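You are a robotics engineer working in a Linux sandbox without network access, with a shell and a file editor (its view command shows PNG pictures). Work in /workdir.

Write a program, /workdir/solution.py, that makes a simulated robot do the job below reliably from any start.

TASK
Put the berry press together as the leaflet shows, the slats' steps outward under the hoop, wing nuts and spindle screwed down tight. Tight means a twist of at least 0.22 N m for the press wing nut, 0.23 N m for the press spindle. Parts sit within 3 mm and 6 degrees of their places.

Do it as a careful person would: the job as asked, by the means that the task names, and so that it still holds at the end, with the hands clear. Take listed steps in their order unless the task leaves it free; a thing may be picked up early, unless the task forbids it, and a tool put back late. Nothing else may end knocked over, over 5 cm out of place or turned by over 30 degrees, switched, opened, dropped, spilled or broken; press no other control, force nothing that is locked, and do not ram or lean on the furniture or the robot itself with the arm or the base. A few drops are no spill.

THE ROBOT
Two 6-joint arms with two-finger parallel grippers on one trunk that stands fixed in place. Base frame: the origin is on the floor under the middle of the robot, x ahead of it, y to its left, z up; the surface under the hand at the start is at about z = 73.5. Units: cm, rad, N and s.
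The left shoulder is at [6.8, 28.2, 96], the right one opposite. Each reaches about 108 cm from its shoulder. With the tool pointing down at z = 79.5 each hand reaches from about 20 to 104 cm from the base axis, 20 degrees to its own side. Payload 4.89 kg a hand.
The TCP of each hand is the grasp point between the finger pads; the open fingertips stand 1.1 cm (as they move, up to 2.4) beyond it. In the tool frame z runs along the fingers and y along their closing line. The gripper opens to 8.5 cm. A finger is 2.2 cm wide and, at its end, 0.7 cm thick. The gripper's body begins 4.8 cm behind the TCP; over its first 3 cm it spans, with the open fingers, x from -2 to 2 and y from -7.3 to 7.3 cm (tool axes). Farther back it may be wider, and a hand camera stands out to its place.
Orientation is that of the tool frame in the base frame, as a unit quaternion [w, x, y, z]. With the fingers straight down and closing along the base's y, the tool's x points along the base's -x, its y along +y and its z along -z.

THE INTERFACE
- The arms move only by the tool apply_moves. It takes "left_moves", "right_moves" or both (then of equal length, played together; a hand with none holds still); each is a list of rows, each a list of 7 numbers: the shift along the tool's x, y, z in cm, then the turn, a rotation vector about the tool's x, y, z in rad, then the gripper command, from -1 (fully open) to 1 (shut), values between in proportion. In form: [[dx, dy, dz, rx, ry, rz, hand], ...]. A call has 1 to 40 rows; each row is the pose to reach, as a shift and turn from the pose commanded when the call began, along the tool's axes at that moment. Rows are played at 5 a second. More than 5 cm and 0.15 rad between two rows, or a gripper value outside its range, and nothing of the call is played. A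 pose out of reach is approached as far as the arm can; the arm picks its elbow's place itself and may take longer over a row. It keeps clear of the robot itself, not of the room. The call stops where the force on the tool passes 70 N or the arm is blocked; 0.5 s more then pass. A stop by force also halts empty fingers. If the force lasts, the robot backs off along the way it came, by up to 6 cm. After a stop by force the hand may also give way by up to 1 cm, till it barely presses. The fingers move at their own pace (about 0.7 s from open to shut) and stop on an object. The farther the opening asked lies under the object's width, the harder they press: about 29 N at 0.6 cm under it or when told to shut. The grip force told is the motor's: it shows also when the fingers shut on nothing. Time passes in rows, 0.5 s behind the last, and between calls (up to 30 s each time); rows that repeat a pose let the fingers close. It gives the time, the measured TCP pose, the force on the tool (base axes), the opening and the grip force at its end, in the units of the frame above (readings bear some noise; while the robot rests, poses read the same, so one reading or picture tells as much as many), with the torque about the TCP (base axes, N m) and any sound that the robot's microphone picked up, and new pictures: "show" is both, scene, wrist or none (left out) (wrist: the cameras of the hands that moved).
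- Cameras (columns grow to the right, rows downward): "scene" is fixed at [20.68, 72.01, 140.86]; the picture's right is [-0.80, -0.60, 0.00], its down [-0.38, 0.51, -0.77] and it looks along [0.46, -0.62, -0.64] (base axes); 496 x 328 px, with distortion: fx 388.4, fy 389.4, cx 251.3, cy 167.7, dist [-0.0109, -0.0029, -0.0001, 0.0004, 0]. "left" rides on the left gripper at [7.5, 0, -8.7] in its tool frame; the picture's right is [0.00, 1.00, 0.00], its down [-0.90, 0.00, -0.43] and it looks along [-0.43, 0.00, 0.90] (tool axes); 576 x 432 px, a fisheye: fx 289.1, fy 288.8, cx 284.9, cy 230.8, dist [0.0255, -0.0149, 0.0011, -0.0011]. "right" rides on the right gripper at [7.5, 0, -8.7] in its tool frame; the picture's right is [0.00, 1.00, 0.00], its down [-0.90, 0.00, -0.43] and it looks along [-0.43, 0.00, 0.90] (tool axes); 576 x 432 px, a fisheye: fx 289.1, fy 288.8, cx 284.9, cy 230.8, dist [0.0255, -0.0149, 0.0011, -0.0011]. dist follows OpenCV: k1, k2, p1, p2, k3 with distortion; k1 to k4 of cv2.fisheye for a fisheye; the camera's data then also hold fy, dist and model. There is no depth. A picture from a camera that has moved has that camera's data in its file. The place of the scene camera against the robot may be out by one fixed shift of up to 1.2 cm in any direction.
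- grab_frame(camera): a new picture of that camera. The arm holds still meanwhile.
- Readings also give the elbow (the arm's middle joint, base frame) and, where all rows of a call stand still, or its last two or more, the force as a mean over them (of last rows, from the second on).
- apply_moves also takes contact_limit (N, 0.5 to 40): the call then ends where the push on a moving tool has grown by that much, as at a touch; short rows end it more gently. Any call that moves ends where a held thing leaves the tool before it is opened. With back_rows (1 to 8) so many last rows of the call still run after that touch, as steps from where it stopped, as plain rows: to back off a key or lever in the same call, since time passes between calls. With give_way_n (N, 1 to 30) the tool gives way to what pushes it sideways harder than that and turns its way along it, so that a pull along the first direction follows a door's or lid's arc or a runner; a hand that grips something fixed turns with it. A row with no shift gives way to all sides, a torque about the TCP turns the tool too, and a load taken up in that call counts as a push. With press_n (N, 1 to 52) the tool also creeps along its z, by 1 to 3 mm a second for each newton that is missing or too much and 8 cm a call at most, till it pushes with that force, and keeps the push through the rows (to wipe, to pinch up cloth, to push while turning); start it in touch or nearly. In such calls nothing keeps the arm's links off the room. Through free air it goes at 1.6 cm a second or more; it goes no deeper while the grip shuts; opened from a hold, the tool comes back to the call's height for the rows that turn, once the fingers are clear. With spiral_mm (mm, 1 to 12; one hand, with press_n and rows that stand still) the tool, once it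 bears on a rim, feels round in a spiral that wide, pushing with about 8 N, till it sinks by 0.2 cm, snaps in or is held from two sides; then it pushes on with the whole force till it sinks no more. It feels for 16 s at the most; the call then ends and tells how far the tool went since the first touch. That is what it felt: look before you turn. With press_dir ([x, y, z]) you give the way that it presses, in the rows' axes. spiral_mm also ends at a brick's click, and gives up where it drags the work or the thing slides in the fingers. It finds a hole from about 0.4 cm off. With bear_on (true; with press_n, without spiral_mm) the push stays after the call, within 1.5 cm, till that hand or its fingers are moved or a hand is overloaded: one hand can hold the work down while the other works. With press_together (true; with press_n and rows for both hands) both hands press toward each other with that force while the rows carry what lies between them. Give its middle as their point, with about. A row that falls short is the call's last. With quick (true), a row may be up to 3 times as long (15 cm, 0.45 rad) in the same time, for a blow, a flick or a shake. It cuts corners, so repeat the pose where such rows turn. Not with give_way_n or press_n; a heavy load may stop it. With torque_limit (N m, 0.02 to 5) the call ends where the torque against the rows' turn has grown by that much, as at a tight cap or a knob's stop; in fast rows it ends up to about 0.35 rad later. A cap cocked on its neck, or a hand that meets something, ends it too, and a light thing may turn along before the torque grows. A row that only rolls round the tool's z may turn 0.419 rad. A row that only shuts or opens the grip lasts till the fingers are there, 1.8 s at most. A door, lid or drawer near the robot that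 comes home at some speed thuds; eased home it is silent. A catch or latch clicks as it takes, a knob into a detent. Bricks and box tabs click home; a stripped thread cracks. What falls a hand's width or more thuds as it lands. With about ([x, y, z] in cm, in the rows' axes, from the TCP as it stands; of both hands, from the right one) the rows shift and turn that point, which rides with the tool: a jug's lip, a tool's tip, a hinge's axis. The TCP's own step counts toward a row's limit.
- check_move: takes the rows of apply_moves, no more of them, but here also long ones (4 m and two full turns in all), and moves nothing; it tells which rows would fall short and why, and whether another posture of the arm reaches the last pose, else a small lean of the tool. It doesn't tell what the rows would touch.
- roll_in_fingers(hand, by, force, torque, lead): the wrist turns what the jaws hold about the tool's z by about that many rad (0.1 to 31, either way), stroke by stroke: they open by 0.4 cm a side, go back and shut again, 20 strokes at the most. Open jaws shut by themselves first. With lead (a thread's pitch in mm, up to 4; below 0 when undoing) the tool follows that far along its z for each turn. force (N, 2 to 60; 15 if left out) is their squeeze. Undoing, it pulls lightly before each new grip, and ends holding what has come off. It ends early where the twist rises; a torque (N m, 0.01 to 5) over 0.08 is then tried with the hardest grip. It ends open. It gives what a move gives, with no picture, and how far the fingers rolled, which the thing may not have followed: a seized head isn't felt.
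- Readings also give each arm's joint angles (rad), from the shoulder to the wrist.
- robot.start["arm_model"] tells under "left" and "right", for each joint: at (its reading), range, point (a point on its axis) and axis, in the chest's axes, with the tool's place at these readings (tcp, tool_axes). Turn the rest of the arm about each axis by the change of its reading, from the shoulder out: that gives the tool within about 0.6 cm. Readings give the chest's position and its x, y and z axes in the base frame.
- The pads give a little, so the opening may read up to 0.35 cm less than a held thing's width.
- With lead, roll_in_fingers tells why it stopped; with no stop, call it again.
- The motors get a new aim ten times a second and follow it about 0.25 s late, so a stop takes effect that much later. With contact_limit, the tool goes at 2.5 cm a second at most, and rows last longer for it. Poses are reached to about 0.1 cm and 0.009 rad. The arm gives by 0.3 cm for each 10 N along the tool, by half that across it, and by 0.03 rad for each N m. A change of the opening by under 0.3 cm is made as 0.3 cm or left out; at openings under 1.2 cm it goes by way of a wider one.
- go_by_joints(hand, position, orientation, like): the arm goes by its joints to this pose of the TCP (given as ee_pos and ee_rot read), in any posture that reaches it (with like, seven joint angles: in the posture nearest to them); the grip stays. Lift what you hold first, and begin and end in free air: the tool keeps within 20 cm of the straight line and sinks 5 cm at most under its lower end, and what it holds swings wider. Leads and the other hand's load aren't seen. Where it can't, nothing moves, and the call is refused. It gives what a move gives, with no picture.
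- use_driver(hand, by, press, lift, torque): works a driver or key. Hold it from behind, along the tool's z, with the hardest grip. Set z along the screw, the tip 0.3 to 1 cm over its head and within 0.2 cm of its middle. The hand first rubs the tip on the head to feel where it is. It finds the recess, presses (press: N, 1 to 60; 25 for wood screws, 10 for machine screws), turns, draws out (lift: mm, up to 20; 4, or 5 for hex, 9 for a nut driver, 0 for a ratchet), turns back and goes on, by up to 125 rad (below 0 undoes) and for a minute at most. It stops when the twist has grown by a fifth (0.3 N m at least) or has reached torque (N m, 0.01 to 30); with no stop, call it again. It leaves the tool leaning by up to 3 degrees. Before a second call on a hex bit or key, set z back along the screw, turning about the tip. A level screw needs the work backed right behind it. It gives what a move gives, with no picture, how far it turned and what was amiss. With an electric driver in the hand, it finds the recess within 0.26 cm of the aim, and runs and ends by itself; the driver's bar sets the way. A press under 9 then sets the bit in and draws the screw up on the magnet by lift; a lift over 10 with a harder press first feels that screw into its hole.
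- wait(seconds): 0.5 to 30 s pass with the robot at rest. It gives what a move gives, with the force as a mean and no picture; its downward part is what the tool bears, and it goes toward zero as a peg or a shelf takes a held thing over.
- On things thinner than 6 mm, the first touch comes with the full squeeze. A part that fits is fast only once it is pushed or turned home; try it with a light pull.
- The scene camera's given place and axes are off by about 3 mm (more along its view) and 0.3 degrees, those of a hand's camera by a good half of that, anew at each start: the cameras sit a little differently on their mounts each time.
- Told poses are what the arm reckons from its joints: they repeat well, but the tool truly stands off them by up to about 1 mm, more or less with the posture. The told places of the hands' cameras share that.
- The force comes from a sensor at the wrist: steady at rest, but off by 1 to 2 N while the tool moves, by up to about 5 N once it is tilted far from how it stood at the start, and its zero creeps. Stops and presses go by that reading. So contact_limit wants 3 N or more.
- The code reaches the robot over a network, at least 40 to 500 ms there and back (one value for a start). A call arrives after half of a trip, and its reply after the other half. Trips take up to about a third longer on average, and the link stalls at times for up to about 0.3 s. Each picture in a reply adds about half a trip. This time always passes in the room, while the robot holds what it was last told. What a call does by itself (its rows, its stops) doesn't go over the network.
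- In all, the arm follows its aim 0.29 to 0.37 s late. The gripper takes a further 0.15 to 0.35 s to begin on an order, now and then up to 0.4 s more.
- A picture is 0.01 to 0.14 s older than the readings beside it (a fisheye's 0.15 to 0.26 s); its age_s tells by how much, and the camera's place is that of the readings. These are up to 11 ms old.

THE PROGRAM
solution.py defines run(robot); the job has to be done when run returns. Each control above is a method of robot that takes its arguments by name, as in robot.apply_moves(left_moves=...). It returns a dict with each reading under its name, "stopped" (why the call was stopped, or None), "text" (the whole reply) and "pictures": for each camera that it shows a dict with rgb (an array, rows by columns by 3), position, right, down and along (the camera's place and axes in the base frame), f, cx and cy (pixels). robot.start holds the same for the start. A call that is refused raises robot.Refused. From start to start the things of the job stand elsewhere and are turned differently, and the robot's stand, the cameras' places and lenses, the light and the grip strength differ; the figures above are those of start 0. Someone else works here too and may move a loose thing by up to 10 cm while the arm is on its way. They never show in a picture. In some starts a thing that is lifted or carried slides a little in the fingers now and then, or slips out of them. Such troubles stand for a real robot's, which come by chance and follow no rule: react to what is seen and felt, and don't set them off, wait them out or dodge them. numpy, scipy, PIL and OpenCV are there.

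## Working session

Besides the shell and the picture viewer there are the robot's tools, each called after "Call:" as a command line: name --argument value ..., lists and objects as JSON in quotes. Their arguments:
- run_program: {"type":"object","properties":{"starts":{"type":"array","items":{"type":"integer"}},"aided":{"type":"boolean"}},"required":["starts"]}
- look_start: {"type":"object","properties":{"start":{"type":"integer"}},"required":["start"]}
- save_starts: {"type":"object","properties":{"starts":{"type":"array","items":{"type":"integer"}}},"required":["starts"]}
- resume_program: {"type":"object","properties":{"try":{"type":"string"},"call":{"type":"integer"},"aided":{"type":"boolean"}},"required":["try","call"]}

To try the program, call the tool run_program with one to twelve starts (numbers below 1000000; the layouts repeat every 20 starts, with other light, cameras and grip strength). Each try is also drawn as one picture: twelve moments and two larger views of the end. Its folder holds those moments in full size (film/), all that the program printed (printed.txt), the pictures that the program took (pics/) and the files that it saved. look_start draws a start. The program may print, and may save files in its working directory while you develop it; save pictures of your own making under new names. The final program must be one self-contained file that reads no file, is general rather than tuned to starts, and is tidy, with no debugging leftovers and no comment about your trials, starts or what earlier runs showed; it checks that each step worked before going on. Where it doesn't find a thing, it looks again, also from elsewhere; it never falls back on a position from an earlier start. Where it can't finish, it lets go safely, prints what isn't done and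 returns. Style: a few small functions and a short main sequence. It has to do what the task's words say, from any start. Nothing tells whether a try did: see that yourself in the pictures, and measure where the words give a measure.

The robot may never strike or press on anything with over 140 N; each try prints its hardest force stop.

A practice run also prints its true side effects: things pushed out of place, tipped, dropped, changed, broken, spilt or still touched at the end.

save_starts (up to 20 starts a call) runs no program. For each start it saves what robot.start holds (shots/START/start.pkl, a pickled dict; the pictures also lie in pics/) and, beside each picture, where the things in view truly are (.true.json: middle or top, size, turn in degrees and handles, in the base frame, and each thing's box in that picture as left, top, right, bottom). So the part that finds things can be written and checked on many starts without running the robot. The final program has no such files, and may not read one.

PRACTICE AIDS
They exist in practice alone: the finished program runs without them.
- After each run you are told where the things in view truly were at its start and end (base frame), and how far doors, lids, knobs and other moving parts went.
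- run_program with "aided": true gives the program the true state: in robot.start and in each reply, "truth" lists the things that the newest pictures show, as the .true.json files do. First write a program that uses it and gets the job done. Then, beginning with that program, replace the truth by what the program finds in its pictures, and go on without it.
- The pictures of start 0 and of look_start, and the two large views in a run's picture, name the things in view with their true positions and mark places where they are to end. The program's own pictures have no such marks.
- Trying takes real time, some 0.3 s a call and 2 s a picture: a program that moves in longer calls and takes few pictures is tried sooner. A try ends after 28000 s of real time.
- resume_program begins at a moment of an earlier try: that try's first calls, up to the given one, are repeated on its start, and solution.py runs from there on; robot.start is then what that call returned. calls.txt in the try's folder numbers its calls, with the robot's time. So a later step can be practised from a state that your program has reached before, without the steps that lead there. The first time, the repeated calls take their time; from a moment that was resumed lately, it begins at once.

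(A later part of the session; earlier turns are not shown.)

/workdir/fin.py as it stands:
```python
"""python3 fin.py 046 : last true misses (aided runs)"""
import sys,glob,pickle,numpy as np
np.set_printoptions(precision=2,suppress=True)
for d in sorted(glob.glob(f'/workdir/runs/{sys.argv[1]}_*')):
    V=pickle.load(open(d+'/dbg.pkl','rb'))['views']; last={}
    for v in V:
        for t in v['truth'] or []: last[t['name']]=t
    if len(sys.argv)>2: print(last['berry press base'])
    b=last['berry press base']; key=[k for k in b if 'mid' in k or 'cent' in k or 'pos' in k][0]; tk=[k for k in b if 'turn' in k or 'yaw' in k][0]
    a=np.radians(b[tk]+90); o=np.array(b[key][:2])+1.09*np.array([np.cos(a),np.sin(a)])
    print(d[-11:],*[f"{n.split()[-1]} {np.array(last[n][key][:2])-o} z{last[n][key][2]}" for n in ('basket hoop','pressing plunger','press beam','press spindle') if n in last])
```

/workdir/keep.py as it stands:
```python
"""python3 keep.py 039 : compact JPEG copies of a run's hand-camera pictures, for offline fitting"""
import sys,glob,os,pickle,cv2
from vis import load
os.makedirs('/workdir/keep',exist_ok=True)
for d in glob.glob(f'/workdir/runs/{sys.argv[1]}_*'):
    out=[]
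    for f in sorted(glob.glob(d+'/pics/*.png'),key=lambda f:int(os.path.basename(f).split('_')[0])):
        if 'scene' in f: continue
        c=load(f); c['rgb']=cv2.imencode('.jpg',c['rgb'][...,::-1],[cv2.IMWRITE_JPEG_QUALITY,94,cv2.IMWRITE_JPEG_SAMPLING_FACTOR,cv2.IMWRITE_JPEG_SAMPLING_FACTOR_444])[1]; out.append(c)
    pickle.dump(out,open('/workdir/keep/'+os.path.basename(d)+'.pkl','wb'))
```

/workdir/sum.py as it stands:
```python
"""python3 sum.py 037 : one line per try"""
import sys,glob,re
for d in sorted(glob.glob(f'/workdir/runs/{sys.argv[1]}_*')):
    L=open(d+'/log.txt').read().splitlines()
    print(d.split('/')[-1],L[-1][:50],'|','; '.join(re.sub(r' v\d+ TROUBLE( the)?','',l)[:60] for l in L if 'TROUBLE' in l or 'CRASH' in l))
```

Call:
run_program --starts '[37,38,39,40,41,42,43,44,45,46,47,48]' --aided true

```text
start 37: the program ran to its end; ended at 1962 s after 834 calls; force stops 0; side effects: none; picture: runs/052_start37/film.png
truly, at the start (base frame, cm): berry press base middle [61.4, -3.5, 82.5], turned -90.0 degrees; basket slat middle [62.5, 36.0, 78.6], turned 180.0 degrees; basket slat middle [62.5, 29.2, 78.6], turned 180.0 degrees; basket slat middle [62.5, 22.4, 78.6], turned 180.0 degrees; basket slat middle [62.5, 15.6, 78.6], turned 180.0 degrees; basket slat middle [70.0, 36.0, 78.6], turned 180.0 degrees; basket slat middle [70.0, 29.2, 78.6], turned 180.0 degrees; basket slat middle [70.0, 22.4, 78.6], turned 180.0 degrees; basket slat middle [70.0, 15.6, 78.6], turned 180.0 degrees; basket hoop middle [50.5, 28.2, 75.9], turned 27.0 degrees; pressing plunger middle [68.0, -26.0, 77.5], turned -90.0 degrees; press pillar middle [69.5, -35.5, 79.4], turned -90.0 degrees; press pillar middle [69.5, -42.5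, 79.4], turned -90.0 degrees; press beam middle [46.5, -32.5, 76.6], turned -90.0 degrees; press wing nut middle [51.8, -19.6, 75.4], turned 172.0 degrees; press wing nut middle [53.3, -24.4, 75.4], turned -108.0 degrees
truly, at the end (base frame, cm): berry press base middle [61.3, -3.5, 82.5], turned -90.0 degrees; basket slat middle [62.4, 1.1, 81.2], turned 90.0 degrees; basket slat middle [67.0, -3.5, 81.2], turned 0.0 degrees; basket slat middle [59.1, -6.7, 81.2], turned -136.0 degrees; basket slat middle [57.8, -3.4, 81.2], turned 179.0 degrees; basket slat middle [62.4, -8.2, 81.2], turned -90.0 degrees; basket slat middle [65.7, -6.8, 81.2], turned -45.0 degrees; basket slat middle [65.7, -0.2, 81.2], turned 45.0 degrees; basket slat middle [59.1, -0.2, 81.2], turned 135.0 degrees; basket hoop middle [62.4, -3.6, 84.6], turned 91.0 degrees; pressing plunger middle [62.2, -3.6, 81.5], turned -24.0 degrees; press pillar middle [62.4, -12.3, 82.0], turned -32.0 degrees; press pillar middle [62.3, 5.3, 82.0], turned -88.0 degrees; press beam middle [62.4, -3.4, 88.4], turned -90.0 degrees; press wing nut middle [62.4, -12.3, 90.0], turned -24.0 degrees; press wing nut middle [62.4, 5.3, 90.0], turned 120.0 degrees
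Trouble: the wing nut does not go into its place
Trouble: the wing nut does not go into its place
The press is put together.

start 38: the program ran to its end; ended at 1649 s after 475 calls; force stops 0; side effects: none; picture: runs/052_start38/film.png
truly, at the start (base frame, cm): berry press base middle [72.0, 6.4, 82.5], turned -90.0 degrees; basket slat middle [73.2, 45.9, 78.6], turned 180.0 degrees; basket slat middle [73.2, 39.1, 78.6], turned 180.0 degrees; basket slat middle [73.2, 32.3, 78.6], turned 180.0 degrees; basket slat middle [73.2, 25.5, 78.6], turned 180.0 degrees; basket slat middle [80.7, 45.9, 78.6], turned 180.0 degrees; basket slat middle [80.7, 39.1, 78.6], turned 180.0 degrees; basket slat middle [80.7, 32.3, 78.6], turned 180.0 degrees; basket slat middle [80.7, 25.5, 78.6], turned 180.0 degrees; basket hoop middle [61.6, 37.9, 75.9], turned -119.0 degrees; pressing plunger middle [77.5, -11.9, 77.5], turned -77.0 degrees; press pillar middle [80.1, -25.6, 79.4], turned -90.0 degrees; press pillar middle [80.1, -32.6, 79.4], turned -90.0 degrees; press beam middle [57.1, -22.6, 76.6], turned -90.0 degrees; press wing nut middle [64.4, -10.9, 75.4], turned 34.0 degrees; press wing nut middle [74.6, -27.3, 75.4], turned 57.0 degrees
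truly, at the end (base frame, cm): berry press base middle [72.0, 6.4, 82.5], turned -90.0 degrees; basket slat middle [56.6, -3.5, 78.6], turned -45.0 degrees; basket slat middle [54.3, 6.9, 74.9], turned 165.0 degrees; basket slat middle [73.1, 1.8, 81.2], turned -90.0 degrees; basket slat middle [73.2, 25.5, 78.6], turned 180.0 degrees; basket slat middle [76.5, -1.8, 78.4], turned 83.0 degrees; basket slat middle [54.1, 21.9, 74.9], turned 170.0 degrees; basket slat middle [80.7, 32.3, 78.6], turned 180.0 degrees; basket slat middle [80.7, 25.5, 78.6], turned 180.0 degrees; basket hoop middle [61.6, 37.9, 75.9], turned -119.0 degrees; pressing plunger middle [77.5, -11.9, 77.5], turned -77.0 degrees; press pillar middle [80.1, -25.6, 79.4], turned -90.0 degrees; press pillar middle [80.1, -32.6, 79.4], turned -90.0 degrees; press beam middle [57.1, -22.6, 76.6], turned -90.0 degrees; press wing nut middle [64.4, -10.9, 75.4], turned 34.0 degrees; press wing nut middle [74.6, -27.3, 75.4], turned 57.0 degrees
Trouble: the slat does not sit in its place
Trouble: the slat is not where it was
Trouble: the slat is not where it was
Trouble: the slat slipped out of the fingers
Trouble: the slat does not sit in its place
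Trouble: the base is not where it was
Trouble: the slat slipped out of the fingers
Trouble: the slat does not sit in its place
Trouble: the slat does not go all the way down
Trouble: the slat does not sit in the fingers as it should
Not fitted: slat, slat, slat, slat, slat, slat, slat, slat, hoop, plunger, pillar, pillar, beam, wing nut, wing nut, spindle.

start 39: the program ran to its end; ended at 1596 s after 635 calls; force stops 0; side effects: none; picture: runs/052_start39/film.png
truly, at the start (base frame, cm): berry press base middle [71.2, -9.8, 82.5], turned -92.0 degrees; basket slat middle [73.6, 29.7, 78.6], turned 178.0 degrees; basket slat middle [73.4, 22.9, 78.6], turned 178.0 degrees; basket slat middle [73.2, 16.1, 78.6], turned 178.0 degrees; basket slat middle [72.9, 9.3, 78.6], turned 178.0 degrees; basket slat middle [81.1, 29.4, 78.6], turned 178.0 degrees; basket slat middle [80.9, 22.6, 78.6], turned 178.0 degrees; basket slat middle [80.7, 15.8, 78.6], turned 178.0 degrees; basket slat middle [80.4, 9.0, 78.6], turned 178.0 degrees; basket hoop middle [61.0, 12.2, 75.6], turned 111.0 degrees; pressing plunger middle [53.4, -16.7, 77.5], turned -145.0 degrees; press pillar middle [78.2, -42.0, 79.4], turned -92.0 degrees; press pillar middle [78.0, -49.0, 79.4], turned -92.0 degrees; press beam middle [56.6, -42.1, 76.6], turned -84.0 degrees; press wing nut middle [74.4, -27.0, 75.4], turned 86.0 degrees; press wing nut middle [69.0, -36.8, 75.4], turned -130.0 degrees
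truly, at the end (base frame, cm): berry press base middle [71.1, -9.9, 82.5], turned -91.0 degrees; basket slat middle [76.8, -10.0, 81.2], turned -1.0 degrees; basket slat middle [68.8, -13.1, 81.2], turned -136.0 degrees; basket slat middle [75.3, -13.2, 81.3], turned -47.0 degrees; basket slat middle [72.0, -14.5, 81.3], turned -92.0 degrees; basket slat middle [72.3, -5.3, 81.2], turned 89.0 degrees; basket slat middle [75.5, -6.7, 81.2], turned 43.0 degrees; basket slat middle [69.0, -6.5, 81.2], turned 135.0 degrees; basket slat middle [67.5, -9.8, 81.2], turned 179.0 degrees; basket hoop middle [72.2, -9.9, 84.6], turned 88.0 degrees; pressing plunger middle [72.1, -9.8, 81.5], turned -142.0 degrees; press pillar middle [71.9, -18.8, 82.0], turned -34.0 degrees; press pillar middle [72.4, -1.1, 82.0], turned -69.0 degrees; press beam middle [72.2, -9.9, 88.4], turned 88.0 degrees; press wing nut middle [71.9, -18.7, 90.0], turned 150.0 degrees; press wing nut middle [72.4, -1.1, 90.0], turned -17.0 degrees
The press is put together.

start 40: the program ran to its end; ended at 1706 s after 661 calls; force stops 0; side effects: none; picture: runs/052_start40/film.png
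truly, at the start (base frame, cm): berry press base middle [66.4, 6.5, 82.5], turned -90.0 degrees; basket slat middle [67.5, 46.0, 78.6], turned 180.0 degrees; basket slat middle [67.5, 39.2, 78.6], turned 180.0 degrees; basket slat middle [67.5, 32.4, 78.6], turned 180.0 degrees; basket slat middle [67.5, 25.6, 78.6], turned 180.0 degrees; basket slat middle [75.0, 46.0, 78.6], turned 180.0 degrees; basket slat middle [75.0, 39.2, 78.6], turned 180.0 degrees; basket slat middle [75.0, 32.4, 78.6], turned 180.0 degrees; basket slat middle [75.0, 25.6, 78.6], turned 180.0 degrees; basket hoop middle [56.7, 39.2, 75.5], turned 78.0 degrees; pressing plunger middle [73.0, -16.0, 77.5], turned -90.0 degrees; press pillar middle [74.5, -25.5, 79.4], turned -90.0 degrees; press pillar middle [74.5, -32.5, 79.4], turned -90.0 degrees; press beam middle [51.5, -22.5, 76.6], turned -90.0 degrees; press wing nut middle [60.9, -26.4, 75.4], turned 33.0 degrees; press wing nut middle [57.4, -20.7, 75.4], turned -151.0 degrees
truly, at the end (base frame, cm): berry press base middle [66.3, 6.4, 82.5], turned -90.0 degrees; basket slat middle [67.4, 11.0, 81.3], turned 91.0 degrees; basket slat middle [72.1, 6.5, 81.2], turned 1.0 degrees; basket slat middle [64.1, 3.1, 81.2], turned -136.0 degrees; basket slat middle [62.8, 6.4, 81.2], turned 179.0 degrees; basket slat middle [67.4, 1.8, 81.2], turned -88.0 degrees; basket slat middle [70.7, 3.1, 81.2], turned -45.0 degrees; basket slat middle [70.7, 9.7, 81.2], turned 46.0 degrees; basket slat middle [64.1, 9.7, 81.2], turned 136.0 degrees; basket hoop middle [67.4, 6.3, 84.7], turned 91.0 degrees; pressing plunger middle [67.4, 6.4, 81.5], turned -105.0 degrees; press pillar middle [67.4, 15.2, 82.0], turned -113.0 degrees;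 press pillar middle [67.5, -2.3, 82.0], turned -128.0 degrees; press beam middle [67.4, 6.5, 88.4], turned -90.0 degrees; press wing nut middle [67.4, -2.4, 90.0], turned 163.0 degrees; press wing nut middle [67.4, 15.2, 90.0], turned -5.0 degrees
Trouble: the pillar slipped out of the fingers
The press is put together.

start 41: the program ran to its end; ended at 2129 s after 941 calls; force stops 0; side effects: none; picture: runs/052_start41/film.png
truly, at the start (base frame, cm): berry press base middle [66.4, 6.5, 82.5], turned -90.0 degrees; basket slat middle [67.5, 46.0, 78.6], turned 180.0 degrees; basket slat middle [67.5, 39.2, 78.6], turned 180.0 degrees; basket slat middle [67.5, 32.4, 78.6], turned 180.0 degrees; basket slat middle [67.5, 25.6, 78.6], turned 180.0 degrees; basket slat middle [75.0, 46.0, 78.6], turned 180.0 degrees; basket slat middle [75.0, 39.2, 78.6], turned 180.0 degrees; basket slat middle [75.0, 32.4, 78.6], turned 180.0 degrees; basket slat middle [75.0, 25.6, 78.6], turned 180.0 degrees; basket hoop middle [58.6, 35.7, 75.6], turned -14.0 degrees; pressing plunger middle [75.5, -11.5, 77.5], turned -16.0 degrees; press pillar middle [74.5, -25.5, 79.4], turned -90.0 degrees; press pillar middle [74.5, -32.5, 79.4], turned -90.0 degrees; press beam middle [49.1, -19.9, 76.5], turned 72.0 degrees; press wing nut middle [66.4, -12.8, 75.4], turned 32.0 degrees; press wing nut middle [56.8, -17.5, 75.4], turned 95.0 degrees
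truly, at the end (base frame, cm): berry press base middle [66.1, 6.7, 82.5], turned -89.0 degrees; basket slat middle [70.5, 3.5, 81.2], turned -44.0 degrees; basket slat middle [71.8, 6.8, 81.2], turned 1.0 degrees; basket slat middle [63.9, 3.4, 81.2], turned -133.0 degrees; basket slat middle [62.6, 6.7, 81.2], turned -179.0 degrees; basket slat middle [67.2, 2.1, 81.3], turned -90.0 degrees; basket slat middle [67.1, 11.3, 81.2], turned 91.0 degrees; basket slat middle [70.4, 10.1, 81.3], turned 46.0 degrees; basket slat middle [63.9, 9.9, 81.2], turned 135.0 degrees; basket hoop middle [67.1, 6.6, 84.6], turned -89.0 degrees; pressing plunger middle [67.1, 6.8, 81.5], turned 39.0 degrees; press pillar middle [67.3, -2.1, 82.0], turned -24.0 degrees; press pillar middle [67.2, 15.5, 82.0], turned -43.0 degrees; press beam middle [67.2, 6.6, 88.4], turned 90.0 degrees; press wing nut middle [67.3, -2.1, 90.0], turned 165.0 degrees; press wing nut middle [67.1, 15.5, 90.0], turned -47.0 degrees
Trouble: the plunger is not where it was
Trouble: the spindle slipped out of the fingers
Trouble: the hoop does not sit in its place
The press is put together.

start 42: the program ran to its end; ended at 1400 s after 624 calls; force stops 0; side effects: none; picture: runs/052_start42/film.png
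truly, at the start (base frame, cm): berry press base middle [61.9, 5.7, 82.5], turned -91.0 degrees; basket slat middle [63.4, 45.2, 78.6], turned 179.0 degrees; basket slat middle [63.4, 38.4, 78.6], turned 179.0 degrees; basket slat middle [63.3, 31.6, 78.6], turned 179.0 degrees; basket slat middle [63.2, 24.8, 78.6], turned 179.0 degrees; basket slat middle [70.9, 45.1, 78.6], turned 179.0 degrees; basket slat middle [70.9, 38.3, 78.6], turned 179.0 degrees; basket slat middle [70.8, 31.5, 78.6], turned 179.0 degrees; basket slat middle [70.7, 24.7, 78.6], turned 179.0 degrees; basket hoop middle [50.8, 34.8, 75.9], turned -1.0 degrees; pressing plunger middle [69.7, -14.7, 77.5], turned -71.0 degrees; press pillar middle [69.7, -26.4, 79.4], turned -91.0 degrees; press pillar middle [69.6, -33.4, 79.4], turned -91.0 degrees; press beam middle [47.0, -30.5, 76.4], turned -92.0 degrees; press wing nut middle [51.7, -22.8, 75.4], turned -84.0 degrees; press wing nut middle [53.6, -11.3, 75.4], turned -108.0 degrees
truly, at the end (base frame, cm): berry press base middle [62.0, 5.6, 82.5], turned -91.0 degrees; basket slat middle [63.2, 10.2, 81.2], turned 89.0 degrees; basket slat middle [67.7, 5.5, 81.2], turned -1.0 degrees; basket slat middle [59.8, 2.3, 81.2], turned -135.0 degrees; basket slat middle [58.5, 5.7, 81.2], turned 179.0 degrees; basket slat middle [63.0, 0.9, 81.2], turned -91.0 degrees; basket slat middle [66.3, 2.2, 81.2], turned -45.0 degrees; basket slat middle [66.4, 8.8, 81.2], turned 45.0 degrees; basket slat middle [59.9, 8.9, 81.2], turned 135.0 degrees; basket hoop middle [63.0, 5.6, 84.6], turned -90.0 degrees; pressing plunger middle [63.1, 5.4, 81.5], turned -37.0 degrees; press pillar middle [63.1, -3.2, 82.0], turned -54.0 degrees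; press pillar middle [63.2, 14.4, 82.0], turned -32.0 degrees; press beam middle [63.1, 5.7, 88.4], turned -90.0 degrees; press wing nut middle [63.2, 14.4, 90.0], turned 129.0 degrees; press wing nut middle [63.0, -3.2, 90.0], turned -15.0 degrees
Trouble: the wing nut is not where it was
The press is put together.

start 43: the program ran to its end; ended at 2154 s after 814 calls; force stops 0; side effects: none; picture: runs/052_start43/film.png
truly, at the start (base frame, cm): berry press base middle [71.4, 6.5, 82.5], turned -90.0 degrees; basket slat middle [72.5, 46.0, 78.6], turned 180.0 degrees; basket slat middle [72.5, 39.2, 78.6], turned 180.0 degrees; basket slat middle [72.5, 32.4, 78.6], turned 180.0 degrees; basket slat middle [72.5, 25.6, 78.6], turned 180.0 degrees; basket slat middle [80.0, 46.0, 78.6], turned 180.0 degrees; basket slat middle [80.0, 39.2, 78.6], turned 180.0 degrees; basket slat middle [80.0, 32.4, 78.6], turned 180.0 degrees; basket slat middle [80.0, 25.6, 78.6], turned 180.0 degrees; basket hoop middle [61.0, 40.1, 75.7], turned 97.0 degrees; pressing plunger middle [78.0, -16.0, 77.5], turned -90.0 degrees; press pillar middle [79.5, -25.5, 79.4], turned -90.0 degrees; press pillar middle [79.5, -32.5, 79.4], turned -90.0 degrees; press beam middle [56.4, -31.2, 76.3], turned 80.0 degrees; press wing nut middle [62.1, -10.9, 75.4], turned -139.0 degrees; press wing nut middle [63.8, -20.1, 75.4], turned -143.0 degrees
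truly, at the end (base frame, cm): berry press base middle [71.4, 6.5, 82.5], turned -90.0 degrees; basket slat middle [72.5, 11.1, 81.3], turned 90.0 degrees; basket slat middle [77.1, 6.4, 81.2], turned 0.0 degrees; basket slat middle [67.9, 6.5, 81.2], turned -179.0 degrees; basket slat middle [69.2, 9.8, 81.2], turned 135.0 degrees; basket slat middle [72.4, 1.8, 81.2], turned -91.0 degrees; basket slat middle [75.8, 3.1, 81.2], turned -46.0 degrees; basket slat middle [75.7, 9.8, 81.2], turned 47.0 degrees; basket slat middle [69.1, 3.2, 81.2], turned -135.0 degrees; basket hoop middle [72.5, 6.4, 84.6], turned 91.0 degrees; pressing plunger middle [72.4, 6.5, 81.5], turned -64.0 degrees; press pillar middle [72.5, -2.4, 82.0], turned -24.0 degrees; press pillar middle [72.5, 15.2, 82.0], turned -40.0 degrees; press beam middle [72.5, 6.4, 88.4], turned 90.0 degrees; press wing nut middle [72.5, -2.3, 90.0], turned -18.0 degrees; press wing nut middle [72.5, 15.3, 90.0], turned -49.0 degrees
Trouble: the slat slipped out of the fingers
Trouble: the spindle is not where it was
Trouble: no spindle was found
Trouble: no spindle was found
Trouble: no spindle was found
Trouble: the spindle is not where it was
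Trouble: no spindle was found
Trouble: no spindle was found
Trouble: no spindle was found
Not fitted: spindle.

start 44: the program ran to its end; ended at 1544 s after 654 calls; force stops 0; side effects: none; picture: runs/052_start44/film.png
truly, at the start (base frame, cm): berry press base middle [61.4, -8.5, 82.5], turned -90.0 degrees; basket slat middle [62.5, 31.0, 78.6], turned 180.0 degrees; basket slat middle [62.5, 24.2, 78.6], turned 180.0 degrees; basket slat middle [62.5, 17.4, 78.6], turned 180.0 degrees; basket slat middle [62.5, 10.6, 78.6], turned 180.0 degrees; basket slat middle [70.0, 31.0, 78.6], turned 180.0 degrees; basket slat middle [70.0, 24.2, 78.6], turned 180.0 degrees; basket slat middle [70.0, 17.4, 78.6], turned 180.0 degrees; basket slat middle [70.0, 10.6, 78.6], turned 180.0 degrees; basket hoop middle [50.0, 20.5, 75.9], turned 0.0 degrees; pressing plunger middle [68.0, -31.0, 77.5], turned -90.0 degrees; press pillar middle [69.5, -40.5, 79.4], turned -90.0 degrees; press pillar middle [69.5, -47.5, 79.4], turned -90.0 degrees; press beam middle [44.0, -32.6, 76.5], turned 100.0 degrees; press wing nut middle [51.6, -42.8, 75.4], turned -103.0 degrees; press wing nut middle [51.9, -30.4, 75.4], turned -8.0 degrees
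truly, at the end (base frame, cm): berry press base middle [61.3, -8.5, 82.5], turned -90.0 degrees; basket slat middle [62.5, -3.9, 81.2], turned 90.0 degrees; basket slat middle [67.1, -8.5, 81.2], turned 0.0 degrees; basket slat middle [59.2, -11.8, 81.2], turned -135.0 degrees; basket slat middle [57.8, -8.5, 81.2], turned 180.0 degrees; basket slat middle [62.4, -13.2, 81.2], turned -92.0 degrees; basket slat middle [65.8, -11.8, 81.2], turned -45.0 degrees; basket slat middle [65.7, -5.3, 81.2], turned 45.0 degrees; basket slat middle [59.2, -5.3, 81.2], turned 135.0 degrees; basket hoop middle [62.5, -8.5, 84.6], turned -90.0 degrees; pressing plunger middle [62.4, -8.4, 81.5], turned -59.0 degrees; press pillar middle [62.5, -17.4, 82.0], turned -90.0 degrees; press pillar middle [62.5, 0.2, 82.0], turned -24.0 degrees; press beam middle [62.4, -8.6, 88.4], turned 90.0 degrees; press wing nut middle [62.5, 0.3, 90.0], turned 169.0 degrees; press wing nut middle [62.4, -17.3, 90.0], turned 153.0 degrees
The press is put together.

start 45: the program ran to its end; ended at 1921 s after 744 calls; force stops 0; side effects: none; picture: runs/052_start45/film.png
truly, at the start (base frame, cm): berry press base middle [71.3, 5.3, 82.5], turned -90.0 degrees; basket slat middle [72.6, 44.8, 78.6], turned 180.0 degrees; basket slat middle [72.6, 38.0, 78.6], turned 180.0 degrees; basket slat middle [72.5, 31.2, 78.6], turned 180.0 degrees; basket slat middle [72.5, 24.4, 78.6], turned 180.0 degrees; basket slat middle [80.1, 44.8, 78.6], turned 180.0 degrees; basket slat middle [80.1, 38.0, 78.6], turned 180.0 degrees; basket slat middle [80.0, 31.2, 78.6], turned 180.0 degrees; basket slat middle [80.0, 24.4, 78.6], turned 180.0 degrees; basket hoop middle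 [62.5, 39.6, 75.5], turned 170.0 degrees; pressing plunger middle [78.3, -13.9, 77.5], turned -84.0 degrees; press pillar middle [79.3, -26.7, 79.4], turned -90.0 degrees; press pillar middle [79.3, -33.7, 79.4], turned -90.0 degrees; press beam middle [54.3, -24.6, 76.6], turned 109.0 degrees; press wing nut middle [74.1, -22.7, 75.4], turned 138.0 degrees; press wing nut middle [67.4, -11.1, 75.4], turned -59.0 degrees
truly, at the end (base frame, cm): berry press base middle [71.3, 5.4, 82.5], turned -91.0 degrees; basket slat middle [72.5, 9.9, 81.3], turned 90.0 degrees; basket slat middle [77.1, 5.3, 81.2], turned -1.0 degrees; basket slat middle [69.1, 2.1, 81.2], turned -135.0 degrees; basket slat middle [67.7, 5.4, 81.2], turned -179.0 degrees; basket slat middle [72.3, 0.7, 81.2], turned -89.0 degrees; basket slat middle [75.7, 2.0, 81.2], turned -45.0 degrees; basket slat middle [75.7, 8.6, 81.2], turned 45.0 degrees; basket slat middle [69.2, 8.6, 81.2], turned 135.0 degrees; basket hoop middle [72.4, 5.2, 84.6], turned 90.0 degrees; pressing plunger middle [72.3, 5.5, 81.5], turned -51.0 degrees; press pillar middle [72.3, -3.4, 82.0], turned -20.0 degrees; press pillar middle [72.5, 14.1, 82.0], turned -38.0 degrees; press beam middle [72.3, 5.5, 88.4], turned 89.0 degrees; press wing nut middle [72.5, 14.2, 90.0], turned -7.0 degrees; press wing nut middle [72.3, -3.4, 90.0], turned 117.0 degrees
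Trouble: the wing nut slipped out of the fingers
Trouble: the wing nut slipped out of the fingers
Trouble: the wing nut is not where it was
The press is put together.

start 46: the program ran to its end; ended at 1368 s after 604 calls; force stops 0; side effects: none; picture: runs/052_start46/film.png
truly, at the start (base frame, cm): berry press base middle [56.9, 8.8, 82.5], turned -91.0 degrees; basket slat middle [58.7, 48.3, 78.6], turned 179.0 degrees; basket slat middle [58.6, 41.5, 78.6], turned 179.0 degrees; basket slat middle [58.5, 34.7, 78.6], turned 179.0 degrees; basket slat middle [58.4, 27.9, 78.6], turned 179.0 degrees; basket slat middle [66.2, 48.2, 78.6], turned 179.0 degrees; basket slat middle [66.1, 41.4, 78.6], turned 179.0 degrees; basket slat middle [66.0, 34.6, 78.6], turned 179.0 degrees; basket slat middle [65.9, 27.8, 78.6], turned 179.0 degrees; basket hoop middle [48.6, 34.3, 75.6], turned -19.0 degrees; pressing plunger middle [61.8, -9.2, 77.5], turned 160.0 degrees; press pillar middle [64.5, -23.3, 79.4], turned -91.0 degrees; press pillar middle [64.4, -30.3, 79.4], turned -91.0 degrees; press beam middle [41.6, -19.9, 76.6], turned -91.0 degrees; press wing nut middle [55.1, -23.5, 75.4], turned -121.0 degrees; press wing nut middle [47.8, -21.2, 75.4], turned 102.0 degrees
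truly, at the end (base frame, cm): berry press base middle [57.0, 8.9, 82.5], turned -91.0 degrees; basket slat middle [58.2, 13.5, 81.2], turned 89.0 degrees; basket slat middle [62.7, 8.8, 81.2], turned 0.0 degrees; basket slat middle [54.7, 5.6, 81.2], turned -135.0 degrees; basket slat middle [53.5, 8.9, 81.2], turned 179.0 degrees; basket slat middle [57.9, 4.2, 81.2], turned -93.0 degrees; basket slat middle [61.3, 5.4, 81.2], turned -46.0 degrees; basket slat middle [61.4, 12.1, 81.2], turned 45.0 degrees; basket slat middle [54.8, 12.1, 81.2], turned 134.0 degrees; basket hoop middle [58.1, 8.8, 84.6], turned -91.0 degrees; pressing plunger middle [57.9, 8.9, 81.5], turned 153.0 degrees; press pillar middle [57.9, 0.0, 82.0], turned -56.0 degrees; press pillar middle [58.3, 17.6, 82.0], turned -9.0 degrees; press beam middle [58.1, 8.9, 88.4], turned -91.0 degrees; press wing nut middle [57.9, 0.0, 90.0], turned -14.0 degrees; press wing nut middle [58.2, 17.6, 90.0], turned -50.0 degrees
The press is put together.

start 47: the program ran to its end; ended at 1623 s after 644 calls; force stops 0; side effects: none; picture: runs/052_start47/film.png
truly, at the start (base frame, cm): berry press base middle [71.4, -3.5, 82.5], turned -90.0 degrees; basket slat middle [72.5, 36.0, 78.6], turned 180.0 degrees; basket slat middle [72.5, 29.2, 78.6], turned 180.0 degrees; basket slat middle [72.5, 22.4, 78.6], turned 180.0 degrees; basket slat middle [72.5, 15.6, 78.6], turned 180.0 degrees; basket slat middle [80.0, 36.0, 78.6], turned 180.0 degrees; basket slat middle [80.0, 29.2, 78.6], turned 180.0 degrees; basket slat middle [80.0, 22.4, 78.6], turned 180.0 degrees; basket slat middle [80.0, 15.6, 78.6], turned 180.0 degrees; basket hoop middle [60.0, 25.5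, 75.9], turned 0.0 degrees; pressing plunger middle [80.7, -22.3, 77.5], turned -134.0 degrees; press pillar middle [79.5, -35.5, 79.4], turned -90.0 degrees; press pillar middle [79.5, -42.5, 79.4], turned -90.0 degrees; press beam middle [56.5, -32.5, 76.6], turned -90.0 degrees; press wing nut middle [74.8, -33.7, 75.4], turned -162.0 degrees; press wing nut middle [70.7, -22.3, 75.4], turned -133.0 degrees
truly, at the end (base frame, cm): berry press base middle [71.3, -3.5, 82.5], turned -90.0 degrees; basket slat middle [72.5, 1.1, 81.2], turned 91.0 degrees; basket slat middle [77.0, -3.5, 81.3], turned 0.0 degrees; basket slat middle [69.2, -6.8, 81.2], turned -135.0 degrees; basket slat middle [67.8, -3.5, 81.2], turned -179.0 degrees; basket slat middle [72.4, -8.1, 81.2], turned -90.0 degrees; basket slat middle [75.7, -6.8, 81.2], turned -45.0 degrees; basket slat middle [75.8, -0.2, 81.2], turned 44.0 degrees; basket slat middle [69.2, -0.2, 81.2], turned 134.0 degrees; basket hoop middle [72.5, -3.6, 84.6], turned 91.0 degrees; pressing plunger middle [72.3, -3.4, 81.5], turned -132.0 degrees; press pillar middle [72.4, -12.2, 82.0], turned -67.0 degrees; press pillar middle [72.5, 5.3, 82.0], turned -26.0 degrees; press beam middle [72.4, -3.6, 88.4], turned 90.0 degrees; press wing nut middle [72.5, 5.3, 90.0], turned -14.0 degrees; press wing nut middle [72.4, -12.3, 90.0], turned -26.0 degrees
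The press is put together.

start 48: the program ran to its end; ended at 1488 s after 628 calls; force stops 0; side effects: none; picture: runs/052_start48/film.png
truly, at the start (base frame, cm): berry press base middle [76.4, 1.5, 82.5], turned -90.0 degrees; basket slat middle [77.5, 41.0, 78.6], turned 180.0 degrees; basket slat middle [77.5, 34.2, 78.6], turned 180.0 degrees; basket slat middle [77.5, 27.4, 78.6], turned 180.0 degrees; basket slat middle [77.5, 20.6, 78.6], turned 180.0 degrees; basket slat middle [85.0, 41.0, 78.6], turned 180.0 degrees; basket slat middle [85.0, 34.2, 78.6], turned 180.0 degrees; basket slat middle [85.0, 27.4, 78.6], turned 180.0 degrees; basket slat middle [85.0, 20.6, 78.6], turned 180.0 degrees; basket hoop middle [65.7, 32.8, 75.9], turned 149.0 degrees; pressing plunger middle [83.0, -21.0, 77.5], turned -90.0 degrees; press pillar middle [84.5, -30.5, 79.4], turned -90.0 degrees; press pillar middle [84.5, -37.5, 79.4], turned -90.0 degrees; press beam middle [61.4, -31.2, 76.6], turned -69.0 degrees; press wing nut middle [72.1, -34.5, 75.4], turned -102.0 degrees; press wing nut middle [80.0, -35.1, 75.4], turned 82.0 degrees
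truly, at the end (base frame, cm): berry press base middle [76.1, 1.3, 82.5], turned -90.0 degrees; basket slat middle [77.2, 5.9, 81.2], turned 90.0 degrees; basket slat middle [81.8, 1.2, 81.2], turned 0.0 degrees; basket slat middle [74.0, -2.0, 81.2], turned -135.0 degrees; basket slat middle [72.6, 1.3, 81.2], turned -180.0 degrees; basket slat middle [77.1, -3.4, 81.2], turned -90.0 degrees; basket slat middle [80.4, -2.1, 81.2], turned -45.0 degrees; basket slat middle [80.4, 4.5, 81.2], turned 46.0 degrees; basket slat middle [74.0, 4.5, 81.3], turned 135.0 degrees; basket hoop middle [77.2, 1.3, 84.6], turned -88.0 degrees; pressing plunger middle [77.1, 1.1, 81.5], turned -31.0 degrees; press pillar middle [77.2, -7.6, 82.0], turned -25.0 degrees; press pillar middle [77.2, 10.0, 82.0], turned -29.0 degrees; press beam middle [77.2, 1.3, 88.4], turned 90.0 degrees; press wing nut middle [77.2, -7.5, 90.0], turned 158.0 degrees; press wing nut middle [77.2, 10.1, 90.0], turned 166.0 degrees
The press is put together.
```

```bash
cd /workdir && python3 keep.py 052; python3 sum.py 052; python3 fin.py 052; cat lg.sh; cat cl.sh; cat dev.py
```

```text
052_start37 c834 v162 END real 4982.02 cpu 387.27 | c407 wing nut does not go into its place; c504 wing nut does not go into its place
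052_start38 c475 v163 END real 5104.43 cpu 1925.87 | c75 slat does not sit in its place; c100 slat is not where it was; c124 slat is not where it was; c156 slat slipped out of the fingers; c230 slat does not sit in its place; c272 base is not where it was; c273 slat slipped out of the fingers; c345 slat does not sit in its place; c415 slat does not go all the way down; c470 slat does not sit in the fingers as it should
052_start39 c635 v125 END real 4574.40 cpu 308.25 | 
052_start40 c661 v139 END real 4562.65 cpu 341.05 | c304 pillar slipped out of the fingers
052_start41 c941 v199 END real 5549.37 cpu 507.46 | c321 plunger is not where it was; c738 spindle slipped out of the fingers; c796 hoop does not sit in its place
052_start42 c624 v135 END real 3895.59 cpu 331.86 | c415 wing nut is not where it was
052_start43 c814 v204 END real 5557.10 cpu 1245.66 | c148 slat slipped out of the fingers; c636 spindle is not where it was; c657 no spindle was found; c682 no spindle was found; c707 no spindle was found; c737 spindle is not where it was; c762 no spindle was found; c786 no spindle was found; c812 no spindle was found
052_start44 c654 v126 END real 4280.19 cpu 306.61 | 
052_start45 c744 v166 END real 5036.12 cpu 687.19 | c382 wing nut slipped out of the fingers; c417 wing nut slipped out of the fingers; c533 wing nut is not where it was
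052_start46 c604 v125 END real 4288.46 cpu 305.35 | 
052_start47 c644 v129 END real 4538.03 cpu 310.25 | 
052_start48 c628 v126 END real 4471.17 cpu 314.15 | 
052_start37 hoop [ 0.01 -0.1 ] z84.6 plunger [-0.19 -0.1 ] z81.5 beam [0.01 0.1 ] z88.4
052_start38 hoop [-11.49  31.5 ] z75.9 plunger [  4.41 -18.3 ] z77.5 beam [-15.99 -29.  ] z76.6
052_start39 hoop [0.01 0.02] z84.6 plunger [-0.09  0.12] z81.5 beam [0.01 0.02] z88.4 spindle [ -7.29 -45.18] z75.2
052_start40 hoop [ 0.01 -0.1 ] z84.7 plunger [0.01 0.  ] z81.5 beam [0.01 0.1 ] z88.4
052_start41 hoop [-0.09 -0.12] z84.6 plunger [-0.09  0.08] z81.5 beam [ 0.01 -0.12] z88.4
052_start42 hoop [-0.09  0.02] z84.6 plunger [ 0.01 -0.18] z81.5 beam [0.01 0.12] z88.4
052_start43 hoop [ 0.01 -0.1 ] z84.6 plunger [-0.09  0.  ] z81.5 beam [ 0.01 -0.1 ] z88.4
052_start44 hoop [0.11 0.  ] z84.6 plunger [0.01 0.1 ] z81.5 beam [ 0.01 -0.1 ] z88.4
052_start45 hoop [ 0.01 -0.18] z84.6 plunger [-0.09  0.12] z81.5 beam [-0.09  0.12] z88.4
052_start46 hoop [ 0.01 -0.08] z84.6 plunger [-0.19  0.02] z81.5 beam [0.01 0.02] z88.4
052_start47 hoop [ 0.11 -0.1 ] z84.6 plunger [-0.09  0.1 ] z81.5 beam [ 0.01 -0.1 ] z88.4
052_start48 hoop [0.01 0.  ] z84.6 plunger [-0.09 -0.2 ] z81.5 beam [0.01 0.  ] z88.4 spindle [ -1.39 -44.  ] z75.7
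#!/bin/bash
awk -v a=$2 -v b=$3 '{n=substr($1,2)+0; if(n>=a&&n<=b) print}' /workdir/runs/$1/log.txt | grep -v " survey " | cut -c1-${4:-170}
#!/bin/bash
# cl.sh RUN a b : calls ; lg RUN a b : log
awk -v a=$2 -v b=$3 '{n=substr($1,2)+0; if(n>=a&&n<=b) print}' /workdir/runs/$1/calls_log.txt | sed "s/apply_moves //; s/, /,/g; s/'//g; s/contact_limit: /cl/; s/stopped in row/STOP/; s/ (left hand).*//; s/ (right hand).*//" | cut -c1-150
import glob,os,sys,json,pickle,time
from vis import load,mont,plane,grid
for f in sorted(glob.glob('/workdir/src/[a-z]_*.py')): exec(compile(open(f).read(),f,'exec'))
np.set_printoptions(precision=3,suppress=True,linewidth=200)
CAM={'left':[7.45,0.025,-8.79],'right':[7.53,-0.16,-8.655]}
def mkview(path,opening=8.5,mount=None):
    c=load(path); side='left' if 'left' in os.path.basename(path) else 'right'
    v=View(c,np.eye(4),opening,np.zeros(6) if mount is None else mount)
    M=pose(CAM[side]); M[:3,:3]=np.array([[0,1,0],[-0.9029,0,-0.4299],[-0.4299,0,0.9029]]).T
    v.tool=v.told@inv(M); v.raw=c; return v
def overlay(v,items,blockers=(),size=500,margin=12,draw=True):
    pts=[]
    for sh,fr in items:
        p,_=sh.edges(fr,v.camera[:3,3]); pts.append(v.pixels(p[v.shows(p,blockers)]))
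    px=np.vstack(pts)
    if not len(px): return np.zeros((size,size,3),np.uint8)
    c=(px.min(0)+px.max(0))/2; s=size/((px.max(0)-px.min(0)).max()+2*margin)
    im=cv2.warpAffine(np.clip(v.rgb,0,255).astype(np.uint8),np.array([[-s,0,size/2+s*c[0]],[0,-s,size/2+s*c[1]]]),(size,size),flags=cv2.INTER_CUBIC)
    if draw:
        for q in (c-px)*s+size/2: cv2.circle(im,(int(q[0]*16),int(q[1]*16)),14,(0,255,60),-1,cv2.LINE_AA,4)
    return im
def measure(make,par,frame,views,slack,free=None,blockers=(),calibrate=False,reaches=(4,3,2,2,2,1.5,1.5)):
    """fit shape parameters together with the pose"""
    par=dict(par); free=free or list(par); guess=frame
    for reach in reaches:
        sh=make(**par); A=[];B=[];W=[]
        dS=[]
        for k in free:
            for e in (1e-4,-1e-4):
                s2=make(**{**par,k:par[k]+e}).samples
                if len(s2)==len(sh.samples): dS.append((s2[:,0]-sh.samples[:,0])/e); break
        from scipy.spatial import cKDTree
        tree=cKDTree(sh.samples[:,0])
        for v in views:
            rows,m,w=edge_equations(v,sh,frame,pose(frame[:3,3]),reach,blockers)
            idx=tree.query(put(inv(frame),v.match(sh,frame,reach,blockers)[0]))[1]
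            A.append(np.c_[rows,np.stack([np.sum(rows[:,:3]*(d[idx]@frame[:3,:3].T),1) for d in dS],1)]);B.append(m);W.append(w)
        A=np.vstack(A);B=np.concatenate(B);W=np.concatenate(W)
        K=np.diag(np.r_[slack,np.array([.3]*3+[.006]*3)*(1 if calibrate else 1e-4),[0.3]*len(free)]**-2.)
        gone=np.r_[offset(guess,frame),views[0].mount*calibrate,np.zeros(len(free))];x=np.zeros(len(K))
        for sc in (reach,reach/2,reach/3,reach/4):
            Wt=A.T*W/(1+((B-A@x)/sc)**2)**2; x=np.linalg.solve(Wt@A+K,Wt@B-K@gone)
        frame=moved(frame,x[:3],x[3:6]); views[0].mount+=x[6:12]*calibrate
        for k,d in zip(free,x[12:]): par[k]+=d
    print({k:round(float(v),3) for k,v in par.items()},show(frame),'mount',views[0].mount)
    return par,frame
def show(f): return f"{f[:3,3].round(2)} rot {np.degrees(Rotation.from_matrix(f[:3,:3]).as_euler('ZYX')).round(1)}"
def DBG(*a): print(*[show(x) if isinstance(x,np.ndarray) and x.shape==(4,4) else x for x in a])
class Run:
    """a dev try: views and states by index"""
    def __init__(s,d):
        s.d=d; D=pickle.load(open(glob.glob(d+'/**/dbg.pkl',recursive=True)[0],'rb')); s.views,s.states=D['views'],D['states']
        s.files=[f for f in sorted(glob.glob(d+'/pics/*.png'),key=lambda f:int(os.path.basename(f).split('_')[0])) if 'scene' not in f][-len(s.views):]
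        s.kept=None if s.files else pickle.load(open('/workdir/keep/'+os.path.basename(d)+'.pkl','rb'))[-len(s.views):]
    def view(s,i):
        m=s.views[i]; c=load(s.files[i]) if s.files else {**s.kept[i],'rgb':cv2.imdecode(s.kept[i]['rgb'],1)[...,::-1].copy()}; assert np.allclose(c['position'],m['told'][:3,3],atol=.02)
        v=View(c,m['tool'],m['opening'],m['mount']); v.raw=c; return v
    def bench(s,call):
        st=s.states[max(k for k in s.states if k<=call)]; b=fake_bench(0)
        _restore(b,st)
        return b
def fake_bench(i):
    class R: start=pickle.load(open(f'/workdir/shots/{i}/start.pkl','rb'))
    return Bench(R)
_d=open('/workdir/src/debug.py').read(); exec(_d[_d.index('def _restore'):_d.index('class _Spy')])
```

View /workdir/runs/052_start38/film.png

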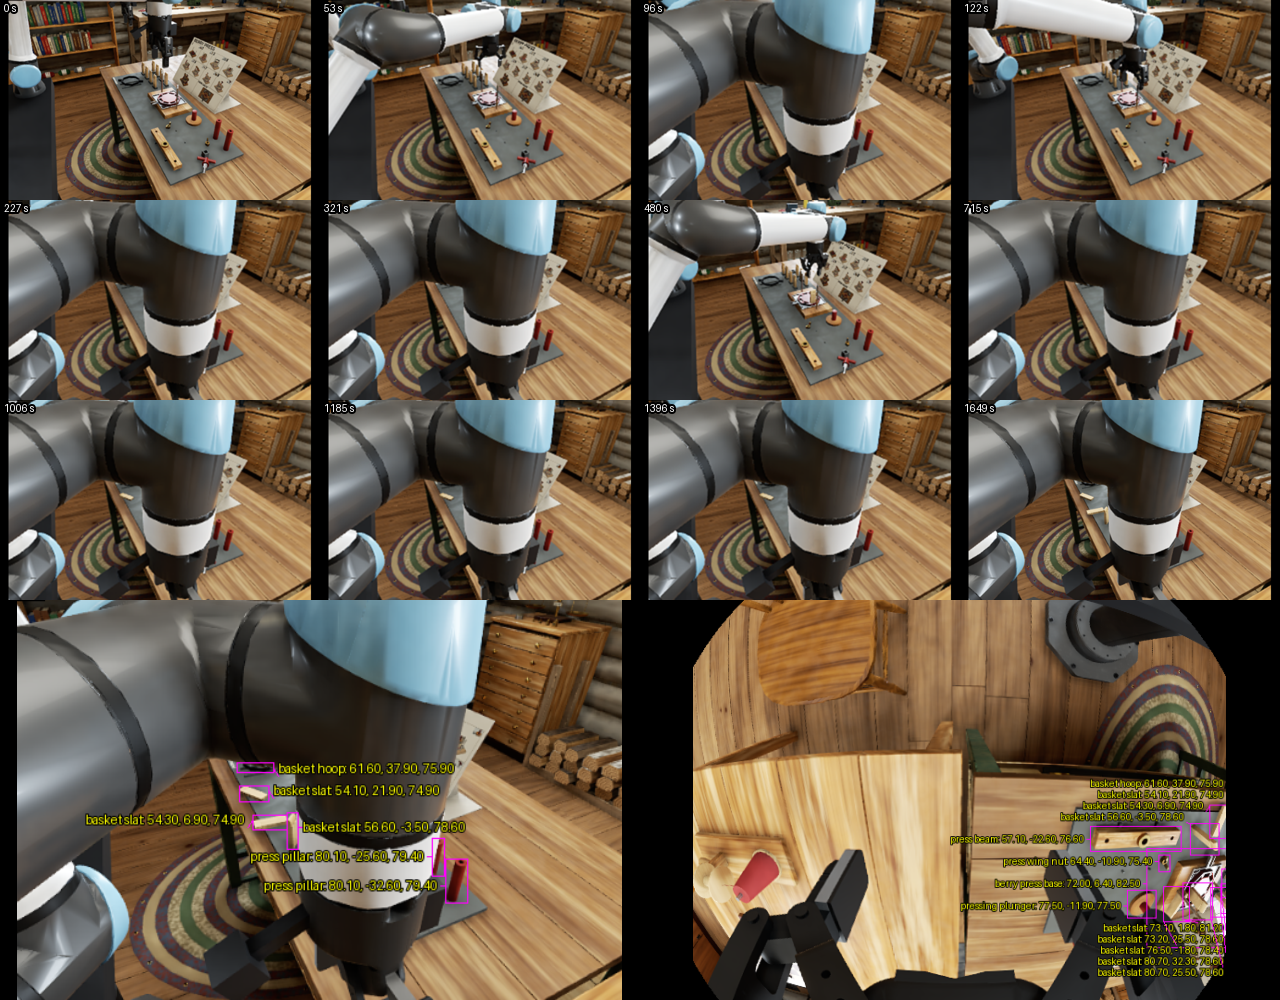

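```bash
cd /workdir && head -14 runs/052_start38/log.txt | cut -c1-160; ./lg.sh 052_start38 36 160 150 | grep -v "  at \| at "
```

```text
c2 v1 find base [0.56, 0.55]
c11 v5 calibrated left [-0.07 0.09 0.13]d[0.2 0.1 0.1] [73.2 6.45 75.04]r[-0.2 0. 0.1] 0.61
c20 v9 calibrated right [0.22 0.15 0.2]d[-0.2 0. -0.1] [73.15 6.41 74.24]r[-0.2 -0.1 0.1] 0.61
c27 v12 base [0.03 0. -0.]d[0. -0. 0.] 0.60
c40 v18 survey beam [0.86, 0.22]
c40 v18 survey hoop [0.67]
c40 v18 survey plunger [0.79, 0.24]
c40 v18 survey pillar [0.84, 0.82, 0.27]
c40 v18 survey spindle [0.66, 0.32]
c40 v18 survey wing nut [0.75, 0.74, 0.32, 0.31]
c40 v18 survey slat [0.67, 0.63, 0.63, 0.62, 0.61, 0.6, 0.6, 0.59, 0.35, 0.34]
c40 v18 survey spindle's cup [0.73, 0.36, 0.25]
c40 v18 leaflet [17.53 3.88 -0.9]r[4. 0. 0.]
c40 v18 PLAN slat -0.06 True left [-0.1 0. 8.4]r[0. 0. 180.] 2.80
c40 v18 leaflet [17.53 3.88 -0.9]r[4. 0. 0.]
c40 v18 PLAN slat -0.06 True left [-0.1 0. 8.4]r[0. 0. 180.] 2.80
c45 v20 sight slat left [80.52 45.89 74.25]r[-179.6 -0.4 0.3] [-0.28 -0.05 0.]d[-0.1 0.3 1.7] 0.48
c48 v20 gripped [0.03 0.06 0.08]d[0.3 0. 0.1] 2.80 [0.3 0.4 0.5]
c50 v21 held slat [-0.32 -0. -0.63]d[0.2 -0.2 0.1] 0.66 2.80
c52 v22 held slat [0.06 -0.04 -0.15]d[0.4 -0.6 0.5] 0.72 2.80
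c52 v22 base [0.05 -0.07 -0.]d[0. 0. -0.3] 0.55
c52 v22 miss [-0. -0.02 -12.56]d[-0.5 0.5 0.1] lag [-0.04 0.02 -0.04]d[-0.1 -0.1 0.1]
c54 v23 held slat [0.09 0.02 -0.08]d[-0.6 0.7 -1.1] 0.70 2.80
c54 v23 base [-0.03 0.03 0.]d[0. -0. 0.2] 0.46
c54 v23 miss [-0.03 0.07 -0.06]d[0.6 -0.4 -0.8] lag [0. 0.05 -0.02]d[0.1 -0.3 -0.1]
c56 v23 lowered [-0.03 0.06 0.81]d[0.2 0. -0.2] [0.9 0.8 0.5] [-0.11 0.14 -0.01]
c57 v23 lowered [-0. 0.06 0.78]d[0.2 0. -0.2] [0.6 0.8 1.] [-0.13 0.08 0.]
c58 v23 lowered [-0. 0.06 0.78]d[0.2 0. -0.2] [0.6 0.9 1.3] [-0.15 0.02 0.]
c60 v23 lowered [-0. -0.11 0.77]d[-0.1 0. -0.2] [0.6 0.8 0.8] [-0.11 0.04 -0.01]
c61 v23 lowered [0.06 0.08 0.74]d[0.3 -0. 0.3] [-0.7 0.1 1.3] [-0.16 -0.06 0.]
c63 v23 lowered [0.04 0.02 0.72]d[0.3 -0.2 -0.] [0.4 0.4 1.6] [-0.15 0.04 -0.01]
c64 v23 lowered [0.02 -0.02 0.71]d[-0.2 -0. 0.5] [0.2 0.6 0.8] [-0.1 0.02 -0.02]
c66 v23 lowered [0.01 -0.02 0.66]d[0. 0. -0.1] [0.2 -0.2 1.3] [-0.1 -0.04 0.01]
c69 v24 base [-0. -0.05 -0.]d[0. 0. -0.2] 0.44
c69 v24 placed 0 slat [-0.01 0.11 0.56] 1.61 0.61 0.84
c75 v27 base [-0.01 0.11 -0.]d[0. -0. 0.2] 0.58
c75 v27 placed 0 slat [-0.04 0.03 0.71] 0.26 0.66 1.00
c75 v27 TROUBLE the slat does not sit in its place
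c81 v30 base [-0.01 -0.02 -0.]d[-0. -0. -0.1] 0.58
c96 v36 strays slat [0.67, 0.65, 0.64, 0.6, 0.59, 0.58, 0.58, 0.58, 0.54, 0.44, 0.37, 0.36, 0.35]
c96 v36 PLAN slat 0.29 True right [-0.1 0. 8.4]r[0. 0. 180.] 2.80
c100 v38 sight slat right [73.1 1.8 77.68]r[-90.3 -0.3 -0.] [-0.04 0.01 0.02]d[-0.3 0.1 0.2] 0.39
c100 v38 TROUBLE the slat is not where it was
c107 v41 base [0.01 -0.01 -0.]d[-0. -0. -0.] 0.60
c120 v47 strays slat [0.69, 0.66, 0.63, 0.62, 0.62, 0.59, 0.58, 0.57, 0.56, 0.45, 0.43, 0.41, 0.37]
c120 v47 PLAN slat 0.29 True right [-0.1 0. 8.4]r[0. 0. 180.] 2.80
c124 v49 sight slat right [73.09 1.79 77.73]r[-90. -0.2 -0.2] [-0.06 -0. 0.02]d[-0.3 0. -0.2] 0.37
c124 v49 TROUBLE the slat is not where it was
c131 v52 base [-0.02 0.01 -0.]d[-0. -0. 0.] 0.60
c144 v58 strays slat [0.67, 0.67, 0.65, 0.61, 0.61, 0.6, 0.6, 0.58, 0.55, 0.37, 0.34, 0.34, 0.33]
c144 v58 PLAN slat 0.29 True right [-0.1 0. 8.4]r[0. 0. 180.] 2.80
c148 v60 sight slat right [73.11 1.77 77.72]r[-90.4 -0.3 -0.] [-0.05 -0. 0.01]d[-0.2 0.1 0.3] 0.41
c151 v60 gripped [-0.03 -0.03 -0.02]d[-0.2 -0. -0.] 2.80 [0. -0.4 0.1]
c153 v61 held slat [0.06 -0.03 0.91]d[0.2 1.2 0.1] 0.69 2.80
c155 v62 held slat [-0.15 0.01 -0.06]d[-0.2 -1.7 0.] 0.71 2.80
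c155 v62 base [-0.02 -0.06 0.]d[-0. -0. -0.1] 0.70
c155 v62 miss [0.05 -0.17 -12.55]d[-1.6 -0.2 -0.4] lag [-0.05 -0.03 0.04]d[-0.1 0.1 0.3]
c156 v62 TEXT ['stopped in row 8 (right hand): the held thing left the tool; the commanded pose is now the measured one']
c156 v62 TROUBLE the slat slipped out of the fingers
```

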